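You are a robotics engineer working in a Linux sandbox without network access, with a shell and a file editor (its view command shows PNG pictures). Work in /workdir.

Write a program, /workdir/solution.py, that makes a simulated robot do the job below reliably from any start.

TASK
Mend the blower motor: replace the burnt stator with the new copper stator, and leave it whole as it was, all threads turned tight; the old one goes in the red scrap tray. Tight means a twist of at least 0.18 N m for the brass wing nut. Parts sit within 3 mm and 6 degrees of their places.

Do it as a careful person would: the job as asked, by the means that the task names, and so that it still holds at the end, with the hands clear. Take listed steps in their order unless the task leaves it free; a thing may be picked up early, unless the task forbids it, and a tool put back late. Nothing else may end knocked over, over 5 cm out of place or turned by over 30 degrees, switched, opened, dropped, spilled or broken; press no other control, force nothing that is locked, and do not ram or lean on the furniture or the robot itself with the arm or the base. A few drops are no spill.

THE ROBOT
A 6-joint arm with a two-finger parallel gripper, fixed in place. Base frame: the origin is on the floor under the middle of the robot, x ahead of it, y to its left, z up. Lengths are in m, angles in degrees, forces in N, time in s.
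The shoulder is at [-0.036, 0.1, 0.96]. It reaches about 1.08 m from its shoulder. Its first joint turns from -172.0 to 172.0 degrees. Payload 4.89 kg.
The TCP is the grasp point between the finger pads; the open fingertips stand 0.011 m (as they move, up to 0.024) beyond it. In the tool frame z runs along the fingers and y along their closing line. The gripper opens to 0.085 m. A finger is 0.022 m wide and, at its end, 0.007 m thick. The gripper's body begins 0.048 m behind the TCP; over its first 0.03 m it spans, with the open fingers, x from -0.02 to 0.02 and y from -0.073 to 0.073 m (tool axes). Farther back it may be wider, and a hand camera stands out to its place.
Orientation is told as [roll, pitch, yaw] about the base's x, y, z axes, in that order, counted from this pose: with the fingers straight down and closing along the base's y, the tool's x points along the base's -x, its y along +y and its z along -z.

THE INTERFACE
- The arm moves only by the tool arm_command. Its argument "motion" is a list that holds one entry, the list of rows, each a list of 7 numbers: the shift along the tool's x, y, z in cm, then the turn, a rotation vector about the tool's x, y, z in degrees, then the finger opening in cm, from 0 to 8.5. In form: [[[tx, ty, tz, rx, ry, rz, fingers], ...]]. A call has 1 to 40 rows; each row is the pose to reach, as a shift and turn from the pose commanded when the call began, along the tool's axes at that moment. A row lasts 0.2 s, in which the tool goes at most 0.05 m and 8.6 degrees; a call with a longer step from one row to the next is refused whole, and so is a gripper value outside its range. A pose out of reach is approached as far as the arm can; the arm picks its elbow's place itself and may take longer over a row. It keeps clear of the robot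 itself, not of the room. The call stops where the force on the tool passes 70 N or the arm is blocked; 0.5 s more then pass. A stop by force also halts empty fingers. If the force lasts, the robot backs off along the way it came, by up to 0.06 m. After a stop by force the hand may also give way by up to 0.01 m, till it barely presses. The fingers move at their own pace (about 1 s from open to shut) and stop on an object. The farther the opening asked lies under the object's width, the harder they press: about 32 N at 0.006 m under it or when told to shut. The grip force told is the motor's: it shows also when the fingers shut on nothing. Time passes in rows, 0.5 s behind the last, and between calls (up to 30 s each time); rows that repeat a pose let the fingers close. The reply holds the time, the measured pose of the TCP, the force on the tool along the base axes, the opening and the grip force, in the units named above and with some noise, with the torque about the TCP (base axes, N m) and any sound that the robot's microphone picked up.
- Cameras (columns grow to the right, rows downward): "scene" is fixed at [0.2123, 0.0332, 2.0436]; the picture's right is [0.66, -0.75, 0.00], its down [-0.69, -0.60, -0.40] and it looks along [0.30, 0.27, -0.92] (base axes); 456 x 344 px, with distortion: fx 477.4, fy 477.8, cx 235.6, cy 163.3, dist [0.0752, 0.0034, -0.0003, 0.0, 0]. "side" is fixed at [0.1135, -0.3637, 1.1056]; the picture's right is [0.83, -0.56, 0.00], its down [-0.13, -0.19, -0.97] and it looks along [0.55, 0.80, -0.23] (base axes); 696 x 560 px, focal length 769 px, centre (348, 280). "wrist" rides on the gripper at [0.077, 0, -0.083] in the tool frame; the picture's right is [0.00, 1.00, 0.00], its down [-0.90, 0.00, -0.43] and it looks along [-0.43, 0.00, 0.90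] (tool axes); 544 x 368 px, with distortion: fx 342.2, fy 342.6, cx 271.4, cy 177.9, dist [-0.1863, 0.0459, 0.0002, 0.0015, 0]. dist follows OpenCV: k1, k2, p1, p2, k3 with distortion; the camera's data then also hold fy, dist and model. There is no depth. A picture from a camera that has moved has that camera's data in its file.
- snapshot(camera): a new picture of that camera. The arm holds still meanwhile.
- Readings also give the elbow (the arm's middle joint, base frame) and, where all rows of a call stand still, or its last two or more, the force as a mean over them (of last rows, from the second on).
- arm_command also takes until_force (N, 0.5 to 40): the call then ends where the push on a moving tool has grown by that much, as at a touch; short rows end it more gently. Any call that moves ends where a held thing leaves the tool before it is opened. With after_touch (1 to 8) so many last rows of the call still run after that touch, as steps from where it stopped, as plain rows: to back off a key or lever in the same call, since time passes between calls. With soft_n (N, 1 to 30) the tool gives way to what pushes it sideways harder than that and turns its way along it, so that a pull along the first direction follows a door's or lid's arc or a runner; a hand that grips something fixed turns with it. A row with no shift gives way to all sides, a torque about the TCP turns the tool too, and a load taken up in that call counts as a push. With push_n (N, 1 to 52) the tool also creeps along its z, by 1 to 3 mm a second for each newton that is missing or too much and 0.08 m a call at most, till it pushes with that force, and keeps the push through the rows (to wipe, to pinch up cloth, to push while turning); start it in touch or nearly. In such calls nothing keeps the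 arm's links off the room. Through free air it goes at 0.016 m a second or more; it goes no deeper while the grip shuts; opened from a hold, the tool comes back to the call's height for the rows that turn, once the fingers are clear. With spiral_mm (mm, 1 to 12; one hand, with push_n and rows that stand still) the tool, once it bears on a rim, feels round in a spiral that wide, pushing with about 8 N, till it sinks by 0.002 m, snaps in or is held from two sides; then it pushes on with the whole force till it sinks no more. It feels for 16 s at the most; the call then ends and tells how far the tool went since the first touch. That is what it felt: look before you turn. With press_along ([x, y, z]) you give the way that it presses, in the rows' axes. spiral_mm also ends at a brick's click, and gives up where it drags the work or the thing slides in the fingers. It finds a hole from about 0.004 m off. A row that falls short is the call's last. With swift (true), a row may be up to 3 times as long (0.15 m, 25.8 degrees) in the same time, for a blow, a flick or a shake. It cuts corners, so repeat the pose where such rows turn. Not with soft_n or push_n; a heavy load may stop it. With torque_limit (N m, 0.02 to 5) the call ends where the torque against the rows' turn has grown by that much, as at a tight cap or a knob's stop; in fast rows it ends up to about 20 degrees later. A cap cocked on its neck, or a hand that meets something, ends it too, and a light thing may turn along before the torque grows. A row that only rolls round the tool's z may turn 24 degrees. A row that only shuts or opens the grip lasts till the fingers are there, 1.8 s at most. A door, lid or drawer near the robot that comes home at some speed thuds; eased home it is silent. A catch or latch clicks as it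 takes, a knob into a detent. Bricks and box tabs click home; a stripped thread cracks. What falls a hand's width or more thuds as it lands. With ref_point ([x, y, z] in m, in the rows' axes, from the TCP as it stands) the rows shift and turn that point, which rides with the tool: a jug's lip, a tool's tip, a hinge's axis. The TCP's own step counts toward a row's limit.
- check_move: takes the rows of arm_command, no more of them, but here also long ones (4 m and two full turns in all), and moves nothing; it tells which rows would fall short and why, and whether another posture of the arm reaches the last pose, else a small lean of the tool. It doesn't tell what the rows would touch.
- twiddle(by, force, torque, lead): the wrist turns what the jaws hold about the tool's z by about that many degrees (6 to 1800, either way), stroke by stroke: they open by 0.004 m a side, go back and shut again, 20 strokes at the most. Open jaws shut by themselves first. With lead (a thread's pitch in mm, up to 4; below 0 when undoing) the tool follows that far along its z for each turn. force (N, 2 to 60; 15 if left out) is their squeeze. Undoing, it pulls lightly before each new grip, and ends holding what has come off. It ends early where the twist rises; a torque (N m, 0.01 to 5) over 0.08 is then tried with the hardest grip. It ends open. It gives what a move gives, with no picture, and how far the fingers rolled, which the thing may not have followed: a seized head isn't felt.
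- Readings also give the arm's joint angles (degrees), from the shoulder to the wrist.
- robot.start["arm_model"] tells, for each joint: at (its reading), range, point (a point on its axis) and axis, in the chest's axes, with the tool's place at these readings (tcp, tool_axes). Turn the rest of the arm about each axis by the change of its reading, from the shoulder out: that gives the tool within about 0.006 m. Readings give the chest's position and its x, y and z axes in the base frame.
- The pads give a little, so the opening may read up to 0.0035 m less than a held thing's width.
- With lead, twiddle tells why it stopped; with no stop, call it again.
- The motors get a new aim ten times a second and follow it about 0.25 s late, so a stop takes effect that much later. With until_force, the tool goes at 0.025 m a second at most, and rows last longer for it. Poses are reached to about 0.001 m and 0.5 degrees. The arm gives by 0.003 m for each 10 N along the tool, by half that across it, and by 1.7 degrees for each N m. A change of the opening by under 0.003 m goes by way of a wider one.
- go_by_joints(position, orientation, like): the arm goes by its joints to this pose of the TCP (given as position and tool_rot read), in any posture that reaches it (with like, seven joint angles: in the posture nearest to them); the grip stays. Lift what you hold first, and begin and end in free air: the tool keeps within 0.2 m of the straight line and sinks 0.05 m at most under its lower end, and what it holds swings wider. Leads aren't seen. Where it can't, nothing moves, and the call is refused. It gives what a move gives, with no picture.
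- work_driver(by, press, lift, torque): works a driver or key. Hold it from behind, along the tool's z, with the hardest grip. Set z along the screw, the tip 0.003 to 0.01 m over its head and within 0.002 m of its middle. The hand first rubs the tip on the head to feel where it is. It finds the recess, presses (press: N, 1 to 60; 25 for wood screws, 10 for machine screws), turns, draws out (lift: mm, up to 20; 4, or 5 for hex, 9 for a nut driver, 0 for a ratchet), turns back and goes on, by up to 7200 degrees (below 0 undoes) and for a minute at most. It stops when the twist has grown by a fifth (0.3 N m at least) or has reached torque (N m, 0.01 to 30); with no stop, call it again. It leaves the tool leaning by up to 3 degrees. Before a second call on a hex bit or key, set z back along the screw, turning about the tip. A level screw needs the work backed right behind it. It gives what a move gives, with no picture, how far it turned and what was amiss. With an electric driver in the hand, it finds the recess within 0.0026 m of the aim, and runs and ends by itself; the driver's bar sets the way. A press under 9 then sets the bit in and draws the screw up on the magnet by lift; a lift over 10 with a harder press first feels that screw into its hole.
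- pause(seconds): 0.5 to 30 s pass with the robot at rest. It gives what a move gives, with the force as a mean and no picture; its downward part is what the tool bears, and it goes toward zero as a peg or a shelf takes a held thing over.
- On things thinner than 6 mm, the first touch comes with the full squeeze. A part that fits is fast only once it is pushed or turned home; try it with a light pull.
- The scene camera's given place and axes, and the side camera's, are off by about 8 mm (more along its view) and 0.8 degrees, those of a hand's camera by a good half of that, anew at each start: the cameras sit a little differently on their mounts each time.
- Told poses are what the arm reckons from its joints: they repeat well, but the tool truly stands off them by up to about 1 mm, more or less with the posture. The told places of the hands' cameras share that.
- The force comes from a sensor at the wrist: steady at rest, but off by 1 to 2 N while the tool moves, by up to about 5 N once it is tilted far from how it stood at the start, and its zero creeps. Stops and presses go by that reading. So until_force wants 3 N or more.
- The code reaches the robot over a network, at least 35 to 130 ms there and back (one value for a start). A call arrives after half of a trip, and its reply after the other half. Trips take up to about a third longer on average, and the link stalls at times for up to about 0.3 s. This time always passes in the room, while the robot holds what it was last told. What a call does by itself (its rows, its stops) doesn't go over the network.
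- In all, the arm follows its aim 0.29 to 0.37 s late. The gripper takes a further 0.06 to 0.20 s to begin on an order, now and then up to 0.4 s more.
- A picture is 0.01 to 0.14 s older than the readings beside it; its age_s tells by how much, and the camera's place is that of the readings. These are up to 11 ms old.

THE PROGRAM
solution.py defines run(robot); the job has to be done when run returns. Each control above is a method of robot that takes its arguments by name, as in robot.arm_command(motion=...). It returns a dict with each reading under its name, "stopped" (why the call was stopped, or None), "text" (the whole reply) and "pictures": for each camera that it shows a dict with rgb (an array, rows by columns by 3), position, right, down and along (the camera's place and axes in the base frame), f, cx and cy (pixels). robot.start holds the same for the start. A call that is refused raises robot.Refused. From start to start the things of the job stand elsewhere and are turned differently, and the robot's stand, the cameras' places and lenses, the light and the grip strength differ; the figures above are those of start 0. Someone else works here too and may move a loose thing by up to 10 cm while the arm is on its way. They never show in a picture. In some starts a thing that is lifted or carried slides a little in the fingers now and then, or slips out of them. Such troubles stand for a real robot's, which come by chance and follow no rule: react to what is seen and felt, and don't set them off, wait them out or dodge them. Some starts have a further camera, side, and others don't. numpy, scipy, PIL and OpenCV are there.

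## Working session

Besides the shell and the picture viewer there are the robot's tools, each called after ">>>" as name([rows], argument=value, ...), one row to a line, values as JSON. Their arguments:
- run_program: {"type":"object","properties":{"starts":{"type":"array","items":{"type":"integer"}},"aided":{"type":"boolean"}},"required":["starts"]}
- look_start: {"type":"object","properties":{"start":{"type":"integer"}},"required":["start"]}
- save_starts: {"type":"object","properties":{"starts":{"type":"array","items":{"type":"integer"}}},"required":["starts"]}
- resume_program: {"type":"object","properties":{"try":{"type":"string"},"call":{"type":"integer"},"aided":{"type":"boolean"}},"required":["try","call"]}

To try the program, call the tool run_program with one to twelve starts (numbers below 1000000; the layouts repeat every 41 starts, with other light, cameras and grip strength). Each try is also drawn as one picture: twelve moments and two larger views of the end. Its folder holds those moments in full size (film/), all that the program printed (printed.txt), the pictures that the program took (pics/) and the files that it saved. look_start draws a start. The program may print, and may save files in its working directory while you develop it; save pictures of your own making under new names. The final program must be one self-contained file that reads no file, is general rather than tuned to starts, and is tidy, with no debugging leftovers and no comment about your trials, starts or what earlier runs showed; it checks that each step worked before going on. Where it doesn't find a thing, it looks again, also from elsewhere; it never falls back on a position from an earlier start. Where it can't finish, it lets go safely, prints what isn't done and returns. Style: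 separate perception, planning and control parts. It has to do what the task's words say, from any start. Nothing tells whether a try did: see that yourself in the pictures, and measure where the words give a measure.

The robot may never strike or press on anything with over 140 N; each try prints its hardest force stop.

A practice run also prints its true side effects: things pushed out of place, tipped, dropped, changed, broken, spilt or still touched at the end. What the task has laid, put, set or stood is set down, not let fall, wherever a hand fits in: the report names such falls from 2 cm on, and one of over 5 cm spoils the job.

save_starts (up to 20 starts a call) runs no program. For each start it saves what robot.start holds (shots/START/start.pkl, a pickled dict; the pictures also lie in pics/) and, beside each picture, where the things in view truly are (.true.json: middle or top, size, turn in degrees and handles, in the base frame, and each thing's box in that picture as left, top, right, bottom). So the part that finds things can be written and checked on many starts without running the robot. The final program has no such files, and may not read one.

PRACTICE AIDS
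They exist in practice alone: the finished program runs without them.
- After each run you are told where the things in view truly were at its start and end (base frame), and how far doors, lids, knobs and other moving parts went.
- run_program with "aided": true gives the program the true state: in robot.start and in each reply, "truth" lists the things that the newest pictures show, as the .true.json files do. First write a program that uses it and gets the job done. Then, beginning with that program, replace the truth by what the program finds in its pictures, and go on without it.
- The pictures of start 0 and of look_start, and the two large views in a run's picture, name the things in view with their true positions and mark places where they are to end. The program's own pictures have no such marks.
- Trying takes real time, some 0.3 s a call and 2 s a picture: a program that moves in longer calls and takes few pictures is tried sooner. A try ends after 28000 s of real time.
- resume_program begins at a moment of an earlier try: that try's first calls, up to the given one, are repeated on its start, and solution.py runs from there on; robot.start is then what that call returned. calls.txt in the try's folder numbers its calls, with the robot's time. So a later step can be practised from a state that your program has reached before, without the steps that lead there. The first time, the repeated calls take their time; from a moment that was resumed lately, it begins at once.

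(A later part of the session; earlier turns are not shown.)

View /workdir/v/a.png

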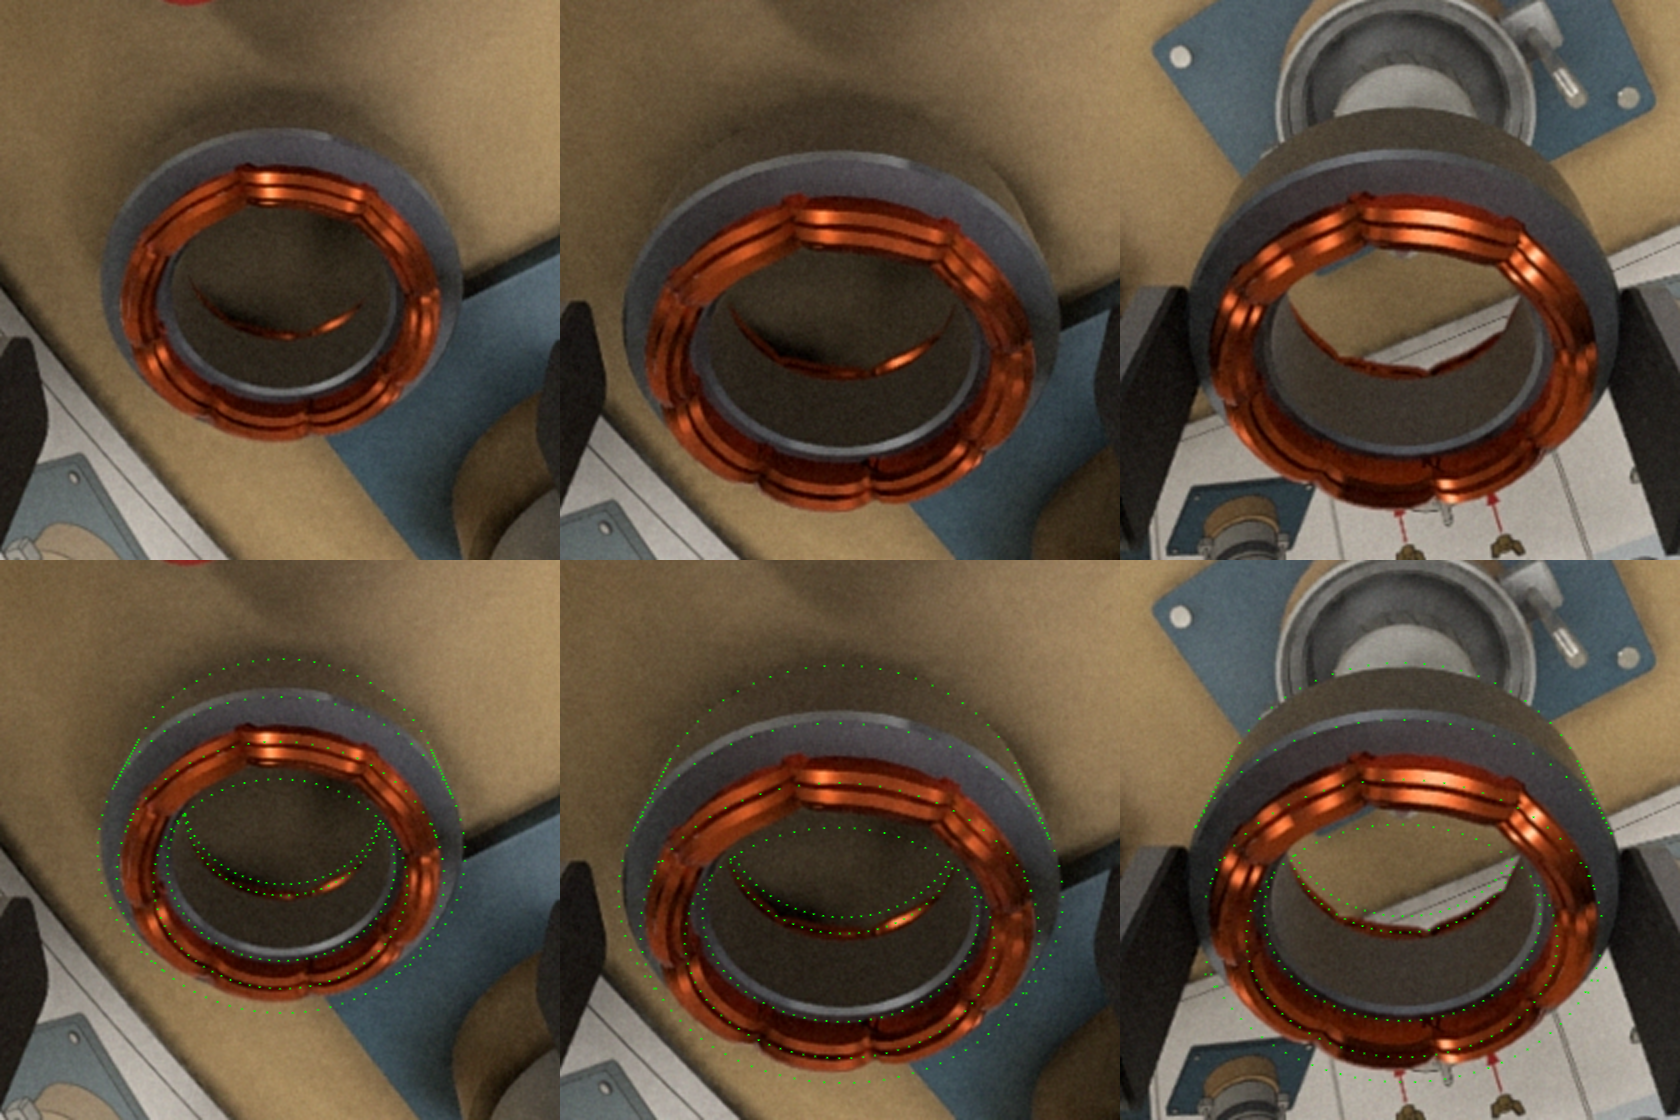

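```bash
cd /workdir && ls && wc -l src/* && cat build.sh
```

```text
__pycache__
build.sh
cal0.py
cal1.py
dbg.py
dev.py
ex1.py
ex10.py
ex11.py
ex2.py
ex3.py
ex4.py
ex5.py
ex6.py
ex7.py
ex8.py
ex9.py
exA.py
exB.py
exC.py
exD.py
exS.py
geo.py
lib0.py
pics
pk.py
reach.py
runs
sheet.py
shots
solution.py
src
src_bak1
st0.py
start0
t1.py
t10.py
t11.py
t12.py
t13.py
t14.py
t2.py
t3.py
t4.py
t5.py
t6.py
t7.py
t8.py
t9.py
tab.py
v
  350 src/p1_shapes.py
  413 src/p2_perception.py
  321 src/p3_planning.py
  458 src/p4_control.py
  140 src/p5_job.py
 1682 total
#!/bin/sh
cd /workdir; cat src/p[0-9]_*.py "$@" > solution.py; python3 -m py_compile solution.py && wc -l solution.py
```

```bash
cd /workdir && cat src/p1_shapes.py src/p2_perception.py
```

```text
"""Mends the blower motor: nuts and end shield off, stators swapped, shield on, nuts tight.

The file has five parts: shapes, perception, planning, control and the job.
Lengths are in metres, angles in degrees, forces in newtons.
"""
import itertools
import math
from dataclasses import dataclass
from functools import lru_cache

import cv2
import numpy as np
from scipy.optimize import least_squares
from scipy.spatial.transform import Rotation

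# ======================================================================================
# Shapes: poses, solids, and the dimensions of the motor's parts and of the hand
# ======================================================================================

X, Y, Z = np.eye(3)


def unit(vectors):
    return vectors / np.maximum(np.linalg.norm(vectors, axis=-1, keepdims=True), 1e-12)


def apart(first, second):
    """The level distance between points."""
    return np.linalg.norm((first - second)[..., :2], axis=-1)


def wrap(angle, period=360.0):
    return (angle + period / 2) % period - period / 2


def heading(vector):
    return math.degrees(math.atan2(vector[1], vector[0]))


def towards(angle):
    return np.array([math.cos(math.radians(angle)), math.sin(math.radians(angle)), 0.0])


def turn(vector):
    """The matrix of a rotation vector given in degrees."""
    return cv2.Rodrigues(np.radians(np.asarray(vector, float)))[0]


def turn_vector(matrix):
    return Rotation.from_matrix(matrix).as_rotvec(degrees=True)


def swing(start, end):
    """The rotation vector of the shortest turn from one direction to another."""
    axis = np.cross(start, end)
    return unit(axis) * math.degrees(math.atan2(np.linalg.norm(axis), start @ end))


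class Pose:
    def __init__(self, p=(0, 0, 0), R=np.eye(3)):
        self.p, self.R = np.array(p, float), np.array(R, float)

    @staticmethod
    def standing(p, yaw):
        return Pose(p, turn(yaw * Z))

    def __matmul__(self, other):
        if isinstance(other, Pose):
            return Pose(self @ other.p, self.R @ other.R)
        return np.asarray(other) @ self.R.T + self.p

    def local(self, points):
        return (points - self.p) @ self.R

    def shifted(self, shift):
        return Pose(self.p + shift, self.R)

    def raised(self, height):
        return self.shifted(height * Z)

    def backed(self, distance):
        return self.shifted(-distance * self.axis)

    def turned(self, vector):
        return Pose(self.p, turn(vector) @ self.R)

    @property
    def inverse(self):
        return Pose(-self.p @ self.R, self.R.T)

    @property
    def axis(self):
        return self.R[:, 2]

    @property
    def tilt(self):
        return math.degrees(math.acos(np.clip(self.R[2, 2], -1, 1)))

    @property
    def yaw(self):
        return heading(self.R[:, 0])


def circle(radius, z, centre=(0, 0), step=0.002):
    """Points on a level circle, with their tangents."""
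    angles = np.linspace(0, 2 * np.pi, int(np.clip(2 * np.pi * radius / step, 12, 72)), False)
    cos, sin, zero = np.cos(angles), np.sin(angles), 0 * angles
    return np.c_[centre[0] + radius * cos, centre[1] + radius * sin, zero + z, -sin, cos, zero]


def segment(start, end, step=0.0015):
    """Points along a line, with their tangents."""
    count = int(np.clip(np.linalg.norm(end - start) / step, 2, 16))
    points = start + np.outer((np.arange(count) + 0.5) / count, end - start)
    return np.c_[points, np.tile(unit(end - start), (count, 1))]


class Drum:
    """An upright cylinder, hollow if it has a bore."""

    def __init__(self, radius, low, high, bore=0.0, centre=(0, 0)):
        self.radius, self.low, self.high, self.bore = radius, low, high, bore
        self.centre = np.array(centre, float)
        rims = [circle(r, z, centre) for r in (radius, bore) if r for z in (low, high)]
        self.edges = np.vstack(rims)
        self.corners = np.vstack(rims[:2])[:, :3]

    def distance(self, points):
        r = np.hypot(points[..., 0] - self.centre[0], points[..., 1] - self.centre[1])
        side = np.maximum(r - self.radius, self.bore - r) if self.bore else r - self.radius
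        return np.maximum(side, np.maximum(self.low - points[..., 2], points[..., 2] - self.high))

    def hit(self, eye, rays):
        """How far each ray goes before it meets the solid."""
        offset = eye[:2] - self.centre
        a = rays[:, 0] ** 2 + rays[:, 1] ** 2 + 1e-12
        b = rays[:, :2] @ offset / a

        def within(radius):
            square = b * b - (offset @ offset - radius ** 2) / a
            half = np.where(square > 0, np.sqrt(abs(square)), -1.0)
            return -b - half, -b + half

        low, high = ((z - eye[2]) / (rays[:, 2] + 1e-12) for z in (self.low, self.high))
        enter, leave = within(self.radius)
        enter = np.maximum(enter, np.minimum(low, high))
        leave = np.minimum(leave, np.maximum(low, high))
        if self.bore:
            into, out = within(self.bore)
            enter = np.where((into < enter) & (enter < out), out, enter)
        return np.where((0 < enter) & (enter < leave), enter, np.inf)

    def outline(self, eye):
        offset = eye[:2] - self.centre
        if np.linalg.norm(offset) <= self.radius:
            return self.edges
        spread = math.degrees(math.acos(self.radius / np.linalg.norm(offset)))
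        feet = [np.r_[self.centre, 0] + self.radius * towards(heading(offset) + side * spread)
                for side in (-1, 1)]
        return np.vstack([self.edges] + [segment(foot + self.low * Z, foot + self.high * Z)
                                         for foot in feet])


class Slab:
    """A convex polygon in the plane of two axes, extruded along the third."""

    def __init__(self, polygon, first, second, low, high):
        normal = np.abs(np.cross(first, second))
        base = np.array(polygon) @ np.array([first, second])
        following = np.roll(base, -1, axis=0)
        self.corners = np.vstack([base + low * normal, base + high * normal])
        outward = unit(np.cross(following - base, normal))
        outward *= np.sign(np.sum(outward * (base - base.mean(axis=0)), axis=1))[:, None]
        self.normals = np.vstack([outward, -normal, normal])
        self.offsets = np.r_[np.sum(outward * base, axis=1), -low, high]
        self.edges = np.vstack(
            [segment(a + level * normal, b + level * normal)
             for a, b in zip(base, following) for level in (low, high)]
            + [segment(a + low * normal, a + high * normal) for a in base])

    def distance(self, points):
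        return (points @ self.normals.T - self.offsets).max(axis=-1)

    def hit(self, eye, rays):
        slopes = self.normals @ rays.T + 1e-12
        lengths = (self.offsets - self.normals @ eye)[:, None] / slopes
        enter = np.where(slopes < 0, lengths, -np.inf).max(axis=0)
        leave = np.where(slopes > 0, lengths, np.inf).min(axis=0)
        return np.where((0 < enter) & (enter < leave), enter, np.inf)

    def outline(self, eye):
        return self.edges


def box(xs, ys, zs):
    return Slab([(xs[0], ys[0]), (xs[1], ys[0]), (xs[1], ys[1]), (xs[0], ys[1])], X, Y, *zs)


class Shape:
    """Solids in one frame; if it has marks, these are the lines it is recognised by."""

    def __init__(self, solids, marks=()):
        self.solids, self.marks = list(solids), list(marks)
        self.corners = np.vstack([solid.corners for solid in self.solids])
        self.middle = (self.corners.min(axis=0) + self.corners.max(axis=0)) / 2
        self.radius = np.linalg.norm(self.corners - self.middle, axis=1).max()

    def distance(self, points):
        return np.min([solid.distance(points) for solid in self.solids], axis=0)

    def outline(self, eye):
        return np.vstack(self.marks or [solid.outline(eye) for solid in self.solids])


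@dataclass
class Body:
    """A shape at a pose."""
    shape: Shape
    pose: Pose

    @property
    def middle(self):
        return self.pose @ self.shape.middle

    @property
    def bottom(self):
        return (self.pose @ self.shape.corners)[:, 2].min()

    @property
    def top(self):
        return (self.pose @ self.shape.corners)[:, 2].max()

    def distance(self, points):
        return self.shape.distance(self.pose.local(points))

    def moved(self, shift, vector):
        """Its pose after a shift and a turn about its middle."""
        pose = self.pose.turned(vector)
        return pose.shifted(self.middle + shift - pose @ self.shape.middle)

    def hits(self, eye, rays):
        """How far each ray goes before it meets each of the solids."""
        eye, rays = self.pose.local(eye), rays @ self.pose.R
        return np.array([solid.hit(eye, rays) for solid in self.shape.solids])


# The motor's frame has its origin on the bench under the shaft, and x along the two studs.
PLATE_TOP = 0.008
HOUSING_TOP = 0.0595
STATOR_SEAT = 0.043
SHIELD_SEAT = 0.067
NUT_SEAT = 0.094
STUD_TOP = 0.106
SHAFT_TOP = 0.134
STUD_SPACING = 0.047
THREAD_LENGTH = 0.0048
THREAD_PITCH = 0.0008
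SIDES = (1, -1)

# The frame of a loose part has its origin in the middle of its underside.
NUT_HUB = 0.009
NUT_HEIGHT = 0.017
WING_SPAN = 0.030
WING_THICKNESS = 0.0032
SHIELD_FACE = 0.027
SHIELD_HEIGHT = 0.039
BOSS_WIDTH = 0.022
VENT_RADIUS = 0.004
VENTS = np.array([0.025 * towards(22.5 + 45 * k) + SHIELD_FACE * Z for k in range(8)])
CORE_TOP = 0.031
CORE_WIDTH = 0.073
COIL_WIDTH = 0.062
STATOR_HEIGHT = 0.038
TRAY_HALF = 0.0625
TRAY_FLOOR = 0.004
TRAY_RIM = 0.028

WING = [(0.005, 0.001), (0.0128, 0.0048), (0.015, 0.015), (0.0105, 0.017), (0.005, 0.008)]
NUT = Shape([Drum(0.0065, 0, NUT_HUB, bore=0.0027)]
            + [Slab(WING, side * X, Z, -WING_THICKNESS / 2, WING_THICKNESS / 2) for side in SIDES])
SHIELD = Shape([Drum(0.0402, 0, SHIELD_FACE), Drum(BOSS_WIDTH / 2, SHIELD_FACE, SHIELD_HEIGHT),
                box((-0.057, 0.057), (-0.008, 0.008), (0.021, SHIELD_FACE))],
               [circle(VENT_RADIUS, SHIELD_FACE, vent, 0.001) for vent in VENTS]
               + [circle(0.0402, SHIELD_FACE), circle(BOSS_WIDTH / 2, SHIELD_HEIGHT)]
               + [circle(0.003, SHIELD_FACE, (side * STUD_SPACING, 0)) for side in SIDES])
STATOR = Shape([Drum(CORE_WIDTH / 2, STATOR_HEIGHT - CORE_TOP, CORE_TOP, bore=0.0225),
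                Drum(COIL_WIDTH / 2, 0, STATOR_HEIGHT, bore=0.024)])
TRAY = Shape([box((-TRAY_HALF, TRAY_HALF), (-TRAY_HALF, TRAY_HALF), (0, TRAY_FLOOR))]
             + [Slab([(0.06, -TRAY_HALF), (TRAY_HALF, -TRAY_HALF), (TRAY_HALF, TRAY_HALF),
                      (0.06, TRAY_HALF)], side * a, b, 0, TRAY_RIM)
                for side in SIDES for a, b in ((X, Y), (Y, X))])
SCREWS = np.array([(0.07 * a, 0.05 * b, 0.0092) for a in SIDES for b in SIDES])
BASE = Shape([box((-0.0795, 0.0795), (-0.0595, 0.0595), (0, PLATE_TOP)),
              Drum(0.044, PLATE_TOP, 0.028), Drum(0.0402, 0.028, HOUSING_TOP),
              Drum(0.0215, HOUSING_TOP, 0.072), Drum(0.0075, 0.072, 0.083),
              Drum(0.004, 0.072, SHAFT_TOP), box((-0.055, 0.055), (-0.008, 0.008), (0.032, 0.042))]
             + [Drum(0.0025, 0.042, STUD_TOP, centre=(side * STUD_SPACING, 0)) for side in SIDES],
             [circle(0.0042, screw[2], screw, 0.001) for screw in SCREWS])
CLOSED_MOTOR = Shape(
    BASE.solids + [Drum(0.0402, HOUSING_TOP, NUT_SEAT), Drum(0.0115, NUT_SEAT, 0.1065)]
    + [box((side * 0.032, side * 0.062), (-0.008, 0.008), (0.088, 0.111)) for side in SIDES],
    BASE.marks + [circle(VENT_RADIUS, NUT_SEAT, vent, 0.001) for vent in VENTS]
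    + [circle(0.0402, NUT_SEAT)])


@dataclass(frozen=True)
class Kind:
    """How a loose thing looks and lies."""
    shape: Shape
    tone: str
    tinted: tuple
    tilts: tuple
    period: float


WING_NUT = Kind(NUT, "brass", (0, 1, 2), (0, 90, 121), 180)
END_SHIELD = Kind(SHIELD, "steel", (0, 1, 2), (0, 25, 55, 90, 165), 180)
NEW_STATOR = Kind(STATOR, "copper", (1,), (0, 20, 45, 70, 90), 0)
OLD_STATOR = Kind(STATOR, "burnt", (0, 1), (0, 20, 45, 70, 90), 0)
SCRAP_TRAY = Kind(TRAY, "red", (0, 1, 2, 3, 4), (0,), 90)
NUTS = {"right nut": 1, "left nut": -1}
KINDS = {"right nut": WING_NUT, "left nut": WING_NUT, "end shield": END_SHIELD,
         "old stator": OLD_STATOR, "new stator": NEW_STATOR, "tray": SCRAP_TRAY}

FINGER_HALF = 0.011
PALM = 0.048
WIDEST = 0.085


def fingertip(opening):
    """How far the fingertips stand beyond the TCP: they swing forward as they close."""
    return math.sqrt(0.0575 ** 2 - (0.037 - (WIDEST - opening) / 2) ** 2) - 0.033


@lru_cache(maxsize=None)
def hand_shape(opening):
    """Fingers, linkage, body and camera, in the tool frame."""
    inner, tip = opening / 2, fingertip(opening)
    pad = [(inner, tip), (inner + 0.007, tip), (inner + 0.008, tip - 0.038), (inner, tip - 0.038)]
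    back = [(inner + 0.007, tip - 0.012), (inner + 0.014, tip - 0.018),
            (inner + 0.018, tip - 0.04), (inner + 0.007, tip - 0.04)]
    link = [(inner + 0.002, tip - 0.038), (inner + 0.026, tip - 0.038),
            (0.064 + opening / 9, -0.066), (0.06, -0.095), (0.008, -0.095), (0.008, -0.075)]
    solids = [Slab(polygon, side * Y, Z, -half, half) for side in SIDES
              for polygon, half in ((pad, FINGER_HALF), (back, FINGER_HALF), (link, 0.02))]
    return Shape(solids + [box((-0.02, 0.02), (-0.03, 0.03), (-0.08, -PALM)),
                           Drum(0.042, -0.2, -0.075),
                           box((-0.062, -0.03), (-0.02, 0.02), (-0.115, -0.075)),
                           box((0.04, 0.105), (-0.024, 0.024), (-0.12, -0.09)),
                           box((0.06, 0.1), (-0.024, 0.024), (-0.1, -0.074))])


# ======================================================================================
# Perception: cameras, colours, and the poses of things from their outlines
# ======================================================================================

def sample(image, pixels):
    """Bilinear lookup at an array of pixel positions."""
    grid = np.asarray(pixels, np.float32)
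    if not grid.size:
        return np.zeros(grid.shape[:-1] + image.shape[2:], image.dtype)
    flat = grid.reshape(-1, grid.shape[-2], 2) if grid.ndim > 1 else grid[None, None]
    values = cv2.remap(image, flat, None, cv2.INTER_LINEAR)
    return values.reshape(grid.shape[:-1] + image.shape[2:])


def ramp(values, zero, one):
    return np.clip((values - zero) / (one - zero), 0, 1)


OPPONENT = np.float32([[0.4, 1.0, 0.5], [0.4, -1.0, 0.5], [0.2, 0.0, -1.0]])


class Tones:
    """How well each pixel fits each material, judged against the bench's own colour."""

    def __init__(self, rgb, usable):
        logs = np.log(rgb + 6)
        red, blue, light = logs[..., 0] - logs[..., 1], logs[..., 2] - logs[..., 1], logs[..., 1]
        tan = (usable > 0) & (abs(red - 0.15) < 0.14) & (abs(blue + 0.36) < 0.18) & (light > 4)
        base = [np.median(c[tan]) if tan.sum() > 500 else usual
                for c, usual in ((red, 0.14), (blue, -0.34), (light, 5))]
        red, blue, light = red - base[0], blue - base[1], light - base[2]
< truncated lines 384-465 >
....pose.p))
    outline = outline[sample(view.open, view.project(body.pose @ outline[:, :3])) > 0.5]
    rays = body.pose @ outline[:, :3] - view.pose.p
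    outline = outline[depth(view, unit(rays), [body, *others]) > np.linalg.norm(rays, axis=1) - 5e-4]
    points = outline[:, :3]
    along = unit(view.project(body.pose @ (points + 0.0003 * outline[:, 3:]))
                 - view.project(body.pose @ points))
    return points, np.c_[-along[:, 1], along[:, 0]]


def edge_offsets(view, pixels, normals, reach):
    """For each outline pixel: how far along its normal the best edge lies, and its weight."""
    span = math.ceil(2 * reach) + 3
    steps = np.arange(-span, span + 1) / 2
    profile = sample(view.contrast, pixels[:, None] + normals[:, None] * steps[:, None])
    slope = np.linalg.norm(profile[:, 2:] - profile[:, :-2], axis=-1)
    slope /= profile[..., 0].mean(axis=1, keepdims=True) + 30
    left, middle, right = slope[:, :-2], slope[:, 1:-1], slope[:, 2:]
    steps = steps[2:-2]
    strength = middle ** 2 / (middle ** 2 + 0.05 ** 2) * ((middle >= left) & (middle > right))
    best = np.argmax(np.sqrt(middle) * strength * np.exp(-(steps / reach) ** 2), axis=1)
    pick = np.arange(len(pixels)), best
    curve = np.minimum(left[pick] - 2 * middle[pick] + right[pick], -1e-6)
    return steps[best] + np.clip((left[pick] - right[pick]) / curve / 4, -0.5, 0.5), strength[pick]


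def slack(across, up, tilt, yaw):
    """The expected errors of a pose: three shifts and three turns."""
    return np.array([across, across, up, tilt, tilt, yaw])


MOUNT_SLACK = slack(0.005, 0.008, 0.5, 0.5)


def align(views, body, errors, others=(), reach=0.003, mount=None, axes=np.eye(3)):
    """Moves a body, within its expected errors, until its outline lies on the pictures' edges.

    With `mount`, the camera's mounting is fitted too.
    Returns the pose, the share of the outline that found an edge, and the mounting.
    """
    scales = np.r_[errors, [] if mount is None else MOUNT_SLACK]
    state = np.zeros(len(scales))

    def unpack(values):
        values = values * scales
        pose = body.moved(axes @ values[:3], axes @ values[3:6])
        return pose, None if mount is None else mount + values[6:]

    def pixels_at(values, outlines):
        pose, fitted = unpack(values)
        return [view.project(pose @ points, None if fitted is None else view.mounted(fitted))
                for view, (points, _) in zip(views, outlines)]

    share = 0.0
    for stage, fraction in enumerate((1, 0.7, 0.5, 0.3, 0.2, 0.1)):
        pose, fitted = unpack(state)
        if fitted is not None:
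            for view in views:
                view.pose = view.mounted(fitted)
        if stage % 2 == 0:
            outlines = [visible_outline(view, Body(body.shape, pose), others) for view in views]
        normals = np.vstack([normal for _, normal in outlines])
        if len(normals) < 12:
            return pose, 0.0, fitted
        pixels = pixels_at(state, outlines)
        reaches = [max(1.5, fraction * reach * view.scale(pose.p)) for view in views]
        found = [edge_offsets(view, at, normal, limit)
                 for view, at, (_, normal), limit in zip(views, pixels, outlines, reaches) if len(at)]
        offsets, weights = (np.concatenate(part) for part in zip(*found))
        origin = np.vstack(pixels)
        slopes = np.array([np.sum((np.vstack(pixels_at(state + step, outlines)) - origin) * normals, 1)
                           for step in np.eye(len(state)) * 0.01]).T / 0.01
        change = np.zeros(len(state))
        for _ in range(4):
            misses = offsets - slopes @ change
            trust = 0.25 * weights / (1 + (misses / (0.4 * np.mean(reaches))) ** 2)
            change = np.linalg.solve((slopes.T * trust) @ slopes + np.eye(len(state)),
                                     (slopes.T * trust) @ offsets - state)
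        state = state + change
        share = float(np.mean(weights * (abs(offsets - slopes @ change) < 1)))
    pose, fitted = unpack(state)
    return pose, share, fitted


def level_grid(centre, half, cell):
    steps = np.arange(-half, half + cell / 2, cell)
    xs, ys = np.meshgrid(centre[0] + steps, centre[1] + steps)
    return np.stack([xs, ys, np.full_like(xs, centre[2])], axis=-1)


def ring_mean(image, inner, outer):
    """The mean over a ring round each pixel; radii in pixels."""
    r = np.hypot(*np.mgrid[-int(outer):int(outer) + 1, -int(outer):int(outer) + 1])
    kernel = ((r >= inner) & (r <= outer)).astype(np.float32)
    return cv2.filter2D(image, -1, kernel / kernel.sum(), borderType=cv2.BORDER_CONSTANT)


def peaks(score, spacing, floor, most):
    """Rows and columns of the highest local maxima."""
    size = 2 * int(spacing) + 1
    rows, columns = np.nonzero((score >= cv2.dilate(score, np.ones((size, size)))) & (score > floor))
    order = np.argsort(-score[rows, columns])[:most]
    return rows[order], columns[order]


def motor_hints(view, bench_z, cell=0.006):
    """Places where a steel drum stands on a blue plate on the bench, likeliest first."""
    grid = level_grid((0, 0, bench_z), 1.15, cell)
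    low, high = view.project(grid), view.project(grid + NUT_SEAT * Z)
    plate = ring_mean(sample(view.tones.plate * view.open, low), 0.045 / cell, 0.08 / cell)
    steel = ring_mean(sample(view.tones.steel * view.open, high), 0, 0.038 / cell)
    bench = ring_mean(sample(view.tones.bench * view.open, low), 0.1 / cell, 0.15 / cell)
    return grid[peaks(np.minimum(plate, 0.45) * steel * bench ** 2, 0.08 / cell, 0.015, 3)]


def vent_rings(view, centre, half):
    """Poses of a shield whose ring of vents is seen near a point, the fullest ring first."""
    cell = VENT_RADIUS / 5
    pixels = view.project(level_grid(centre, half, cell))
    light = sample(view.tones.light, pixels)
    darkness = ring_mean(light, 6.5, 8.5) - ring_mean(light, 0, 3.5)
    darkness *= ring_mean(sample(view.tones.steel * view.open, pixels), 7, 9) > 0.4
    rows, columns = peaks(darkness, 5, 0.35, 40)
    dots, rings = np.c_[columns, rows] * cell, {}
    gaps = np.linalg.norm(dots[:, None] - dots, axis=-1)
    spacing = np.linalg.norm(VENTS[1] - VENTS[0])
    for b in range(len(dots)):
        for a, c in itertools.permutations(np.nonzero(abs(gaps[b] / spacing - 1) < 0.4)[0], 2):
            first, second = dots[b] - dots[a], dots[c] - dots[b]
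            if not 22 < wrap(heading(second) - heading(first)) < 72:
                continue
            pairs = {0: a, 1: b, 2: c}
            for k in (3, 7, 4, 6, 5):
                plane = np.c_[VENTS[:, :2], np.ones(8)]
                affine = np.linalg.lstsq(plane[list(pairs)], dots[list(pairs.values())], rcond=None)[0]
                misses = np.linalg.norm(dots - plane[k] @ affine, axis=1)
                if misses.min() < 0.2 * spacing and misses.argmin() not in pairs.values():
                    pairs[k] = misses.argmin()
            if len(pairs) >= 5:
                rings[frozenset(pairs.values())] = pairs
    poses = []
    for pairs in sorted(rings.values(), key=len, reverse=True)[:4]:
        chosen = list(pairs.values())
        rays = view.rays(pixels[rows[chosen], columns[chosen]]) @ view.pose.R
        _, turns, shifts, _ = cv2.solvePnPGeneric(
            VENTS[list(pairs)] * (1, 1, 0), rays[:, :2] / rays[:, 2:], np.eye(3), None,
            flags=cv2.SOLVEPNP_IPPE)
        poses += [view.pose @ Pose(shift.ravel(), cv2.Rodrigues(vector)[0]) @ Pose(-SHIELD_FACE * Z)
                  for vector, shift in zip(turns, shifts) if np.isfinite(vector).all()]
    return poses


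def find_motor(view, hint):
    """The closed motor near a hint, with its x axis to the robot's right; None if not seen."""
    rim = np.array([(x, y, PLATE_TOP) for x in np.linspace(-0.072, 0.072, 9)
                    for y in np.linspace(-0.052, 0.052, 7)])
    best, best_share = None, 0.4
    for ring in vent_rings(view, hint + NUT_SEAT * Z, 0.15):
        origin = ring @ (SHIELD_FACE * Z) - NUT_SEAT * Z
        poses = [Pose.standing(origin, ring.yaw + 45 * k) for k in range(4)]
        blue = [sample(view.tones.plate, view.project(pose @ rim)).mean() for pose in poses]
        if ring.tilt > 15 or max(blue) < 0.25:
            continue
        body = Body(CLOSED_MOTOR, poses[np.argmax(blue)])
        pose, share, _ = align([view], body, slack(0.006, 0.01, 1, 3), reach=0.004)
        if share > best_share:
            best, best_share = pose, share
    if best is not None and best.R[:, 1] @ best.p < 0:
        best = best.turned(180 * Z)
    return best


def calibrate(sightings, height=None):
    """The motor's pose and the hand camera's mounting, from (view, motor as seen there) pairs."""
    marks = np.vstack([VENTS + SHIELD_SEAT * Z, SCREWS])
    first = Pose.standing(sightings[-1][1].p, sightings[-1][1].yaw)
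    free = np.array([1, 1, height is None])
    if height is not None:
        first.p[2] = height

    def pose_of(values):
        return first.shifted(values[6:9] * free / 100).turned(values[9] * Z)

    def misses(values):
        points = pose_of(values) @ marks
        return np.concatenate([values[:6] / 2, values[8:9] / 100] + [
            np.ravel(view.project(points, view.mounted(values[:6] * MOUNT_SLACK))
                     - view.project(seen @ marks, view.told)) for view, seen in sightings])

    values = least_squares(misses, np.zeros(10), loss="soft_l1").x
    motor, _, mount = align([view for view, _ in sightings], Body(CLOSED_MOTOR, pose_of(values)),
                            slack(0.005, 0.005 * free[2], 0, 2), reach=0.0012,
                            mount=values[:6] * MOUNT_SLACK)
    return motor, mount


def bare_bench(view):
    """Where a picture shows nothing but the bench's top."""
    light = view.tones.light
    flat = cv2.dilate(light, np.ones((3, 3))) - cv2.erode(light, np.ones((3, 3))) < 0.16
    return np.float32((view.tones.bench * view.open > 0.5) & flat)


class Patch:
    """The part of a picture round a point, sampled coarsely, for comparing with a model."""

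    def __init__(self, view, kind, point, others, margin):
        self.view, self.kind = view, kind
        scale = view.scale(point) * 1.15
        self.step = max(1.0, kind.shape.radius * scale / 20)
        self.border = math.ceil(margin * scale / self.step)
        half = math.ceil(kind.shape.radius * scale / self.step) + self.border
        offsets = np.arange(-half, half + 1) * self.step
        self.centre = view.project(point)
        pixels = self.centre + np.stack(np.meshgrid(offsets, offsets), axis=-1)
        self.rays = view.rays(pixels).reshape(*pixels.shape[:2], 3)
        front = depth(view, self.rays.reshape(-1, 3), others).reshape(pixels.shape[:2])
        self.seen = sample(view.open, pixels) * (front > np.linalg.norm(point - view.pose.p) - 0.004)
        self.tone = sample(getattr(view.tones, kind.tone), pixels) * self.seen

    def match(self, pose):
        """The pose, slid level to where its colour overlaps best, and that overlap (0 to 1)."""
        size = len(self.rays) - 2 * self.border
        inner = self.rays[self.border:self.border + size, self.border:self.border + size]
        body = Body(self.kind.shape, pose)
        hits = body.hits(self.view.pose.p, inner.reshape(-1, 3))
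        shown = np.isin(hits.argmin(axis=0), self.kind.tinted) & np.isfinite(hits.min(axis=0))
        model = np.float32(shown).reshape(size, size)
        whole = cv2.dilate(np.float32(np.isfinite(hits.min(axis=0))).reshape(size, size),
                           np.ones((9, 9)))
        shared, area, around = (cv2.matchTemplate(np.float32(image), mask, cv2.TM_CCORR) for image, mask
                                in ((self.tone, model), (self.seen, model), (self.tone, whole)))
        overlap = shared / (np.maximum(area, 0.5 * model.sum()) + around - shared + 1)
        row, column = np.unravel_index(overlap.argmax(), overlap.shape)
        pixel = self.view.project(body.middle) + (np.array([column, row]) - self.border) * self.step
        shift = self.view.on_level(pixel, body.middle[2])[0] - body.middle
        return pose.shifted(shift), float(overlap.max())


@dataclass
class Sighting:
    pose: Pose
    overlap: float
    edges: float

    @property
    def score(self):
        return self.overlap + 0.5 * self.edges

    @property
    def plausible(self):
        return self.score > 0.6


def resting(shape, foot, tilt, yaw, spin=0.0):
    """The pose of a shape with its middle over a point and its lowest corner level with it."""
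    R = turn(yaw * Z) @ turn(tilt * X) @ turn(spin * Z)
    middle = R @ shape.middle
    return Pose(foot - (middle[0], middle[1], (shape.corners @ R[2]).min()), R)


def judge(view, kind, pose, others, errors, reach=0.002, axes=np.eye(3)):
    """Fits a pose to the picture's edges and tells how well it agrees."""
    pose, edges, _ = align([view], Body(kind.shape, pose), errors, others, reach, axes=axes)
    return Sighting(pose, Patch(view, kind, pose @ kind.shape.middle, others, 0).match(pose)[1], edges)


def colour_hints(view, kind, bench, others, most=3):
    """Pixels where a patch of the kind's colour lies over the bench."""
    level = bench.motor.p + kind.shape.middle[2] * Z
    cell = kind.shape.radius / 6
    grid = level_grid(np.r_[view.on_level(view.centre, level[2])[0, :2], level[2]], 0.42, cell)
    pixels = view.project(grid)
    tone = sample(getattr(view.tones, kind.tone) * view.open, pixels) * bench.covers(grid)
    rays = unit(grid[tone > 0.1] - view.pose.p)
    twins = [body for body in others if body.shape is kind.shape]
    tone[tone > 0.1] *= np.isinf(depth(view, rays, twins))
    return pixels[peaks(ring_mean(tone, 0, 5), 5, 0.05, most)]


def find(view, kind, bench, others):
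    """All sightings of a kind of thing in a picture, the best first."""
    sightings = []
    for pixel in colour_hints(view, kind, bench, others):
        guesses = []
        for level in bench.supports(view, pixel, others):
            foot = view.on_level(pixel, level + kind.shape.middle[2])[0] * (1, 1, 0) + level * Z
            patch = Patch(view, kind, foot + kind.shape.middle[2] * Z, others, 0.6 * kind.shape.radius)
            for tilt in kind.tilts:
                span = 360 if tilt else kind.period or 1
                matches = [patch.match(resting(kind.shape, foot, tilt, yaw))
                           for yaw in np.arange(0, span, 15)]
                guesses.append((*max(matches, key=lambda match: match[1]), tilt))
        for pose, overlap, tilt in sorted(guesses, key=lambda guess: -guess[1] - 0.1 * (not guess[2]))[:3]:
            if overlap > 0.25:
                radius = kind.shape.radius
                errors = slack(0.002, 0.002 if tilt else 0.0003, 6 if tilt else 0, 8 if kind.period else 0)
                sightings.append(judge(view, kind, pose, others, errors, min(0.12 * radius, 0.005)))
    return sorted(sightings, key=lambda seen: -seen.score - 0.08 * (seen.pose.tilt < 1))
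```

```bash
cd /workdir && sed -n 28,120p src/p2_perception.py
```

```text
        logs = np.log(rgb + 6)
        red, blue, light = logs[..., 0] - logs[..., 1], logs[..., 2] - logs[..., 1], logs[..., 1]
        tan = (usable > 0) & (abs(red - 0.15) < 0.14) & (abs(blue + 0.36) < 0.18) & (light > 4)
        base = [np.median(c[tan]) if tan.sum() > 500 else usual
                for c, usual in ((red, 0.14), (blue, -0.34), (light, 5))]
        red, blue, light = red - base[0], blue - base[1], light - base[2]
        self.light = light
        self.bench = (ramp(abs(red - 0.02), 0.16, 0.08) * ramp(abs(blue + 0.03), 0.2, 0.12)
                      * ramp(light, -1.3, -0.9))
        self.plate = ramp(red, -0.21, -0.28) * ramp(blue, 0.25, 0.33) * ramp(light, 0.4, 0.1)
        self.steel = (ramp(red, -0.27, -0.21) * ramp(red, 0, -0.06) * ramp(blue, 0.08, 0.17)
                      * ramp(light, -0.9, -0.5))
        self.brass = ramp(blue, -0.12, -0.28) * ramp(red, 0.36, 0.26)
        self.copper = ramp(red, 0.25, 0.42) * ramp(blue, 0, -0.14)
        self.red = ramp(red, 0.35, 0.55) * ramp(blue, -0.08, 0.06)
        self.burnt = (ramp(light, -0.6, -0.95) * ramp(red, -0.27, -0.19) * ramp(red, 0.22, 0.1)
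                      * ramp(blue, -0.08, 0.05))


class View:
    """A picture with its camera; `mount` corrects the camera's told place and axes."""

    def __init__(self, picture, mount=np.zeros(6), hand=None):
        self.rgb = np.ascontiguousarray(picture["rgb"])
        self.focal = np.array([picture["f"], picture.get("fy", picture["f"])])
        self.centre = np.array([picture["cx"], picture["cy"]])
        self.distortion = np.array(picture.get("dist", np.zeros(5)), float)
        axes = np.array([picture["right"], picture["down"], picture["along"]]).T
        self.told = Pose(picture["position"], Rotation.from_matrix(axes).as_matrix())
        self.pose = self.mounted(mount)
        self.hand = hand
        self.open = np.ones(self.rgb.shape[:2], np.float32)
        self.open[[0, 1, -2, -1]] = self.open[:, [0, 1, -2, -1]] = 0
        if hand is not None:
            fingers = Body(Shape(hand.shape.solids[:6]), hand.pose)
            self.open *= 1 - cv2.dilate(self.silhouette(fingers), np.ones((5, 5)))
        self.smooth = cv2.GaussianBlur(self.rgb.astype(np.float32), (0, 0), 0.7)
        self.contrast = self.smooth @ OPPONENT
        self.tones = Tones(self.smooth, self.open)

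    def mounted(self, mount):
        return self.told @ Pose(mount[:3], turn(mount[3:]))

    def project(self, points, pose=None):
        local = (pose or self.pose).local(points)
        depth = np.maximum(local[..., 2], 1e-3)
        x, y = np.clip(local[..., 0] / depth, -1.4, 1.4), np.clip(local[..., 1] / depth, -1.4, 1.4)
        k1, k2, p1, p2, k3 = self.distortion
        r = x * x + y * y
        gain = 1 + r * (k1 + r * (k2 + r * k3))
        bent = np.stack([x * gain + 2 * p1 * x * y + p2 * (r + 2 * x * x),
                         y * gain + 2 * p2 * x * y + p1 * (r + 2 * y * y)], axis=-1)
        return bent * self.focal + self.centre

    def rays(self, pixels):
        bent = ((np.asarray(pixels, float) - self.centre) / self.focal).reshape(-1, 1, 2)
        flat = cv2.undistortPointsIter(bent, np.eye(3), self.distortion, None, None, (1, 12, 0))
        return unit(np.c_[flat[:, 0], np.ones(len(flat))]) @ self.pose.R.T

    def on_level(self, pixels, z):
        rays = self.rays(pixels)
        return self.pose.p + rays * ((z - self.pose.p[2]) / np.minimum(rays[:, 2], -1e-3))[:, None]

    def scale(self, point):
        """Pixels per metre at a point."""
        return self.focal[0] / np.linalg.norm(point - self.pose.p)

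    def silhouette(self, body):
        mask = np.zeros(self.rgb.shape[:2], np.uint8)
        for solid in body.shape.solids:
            pixels = self.project(body.pose @ np.vstack([solid.corners, solid.edges[:, :3]]))
            cv2.fillConvexPoly(mask, cv2.convexHull(np.int32(pixels * 8)), 1, shift=3)
        return mask


def depth(view, rays, bodies):
    """How far each ray goes before it meets one of the bodies."""
    nearest = np.full(len(rays), np.inf)
    for body in bodies:
        offset = body.middle - view.pose.p
        if len(rays) and (offset @ offset - (rays @ offset) ** 2).min() < body.shape.radius ** 2:
            nearest = np.minimum(nearest, body.hits(view.pose.p, rays).min(axis=0))
    return nearest


def visible_outline(view, body, others=()):
    """The body's edge points in sight (own frame), and the edges' normals in the picture."""
    outline = body.shape.outline(body.pose.local(view.pose.p))
    outline = outline[sample(view.open, view.project(body.pose @ outline[:, :3])) > 0.5]
    rays = body.pose @ outline[:, :3] - view.pose.p
    outline = outline[depth(view, unit(rays), [body, *others]) > np.linalg.norm(rays, axis=1) - 5e-4]
    points = outline[:, :3]
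    along = unit(view.project(body.pose @ (points + 0.0003 * outline[:, 3:]))
```

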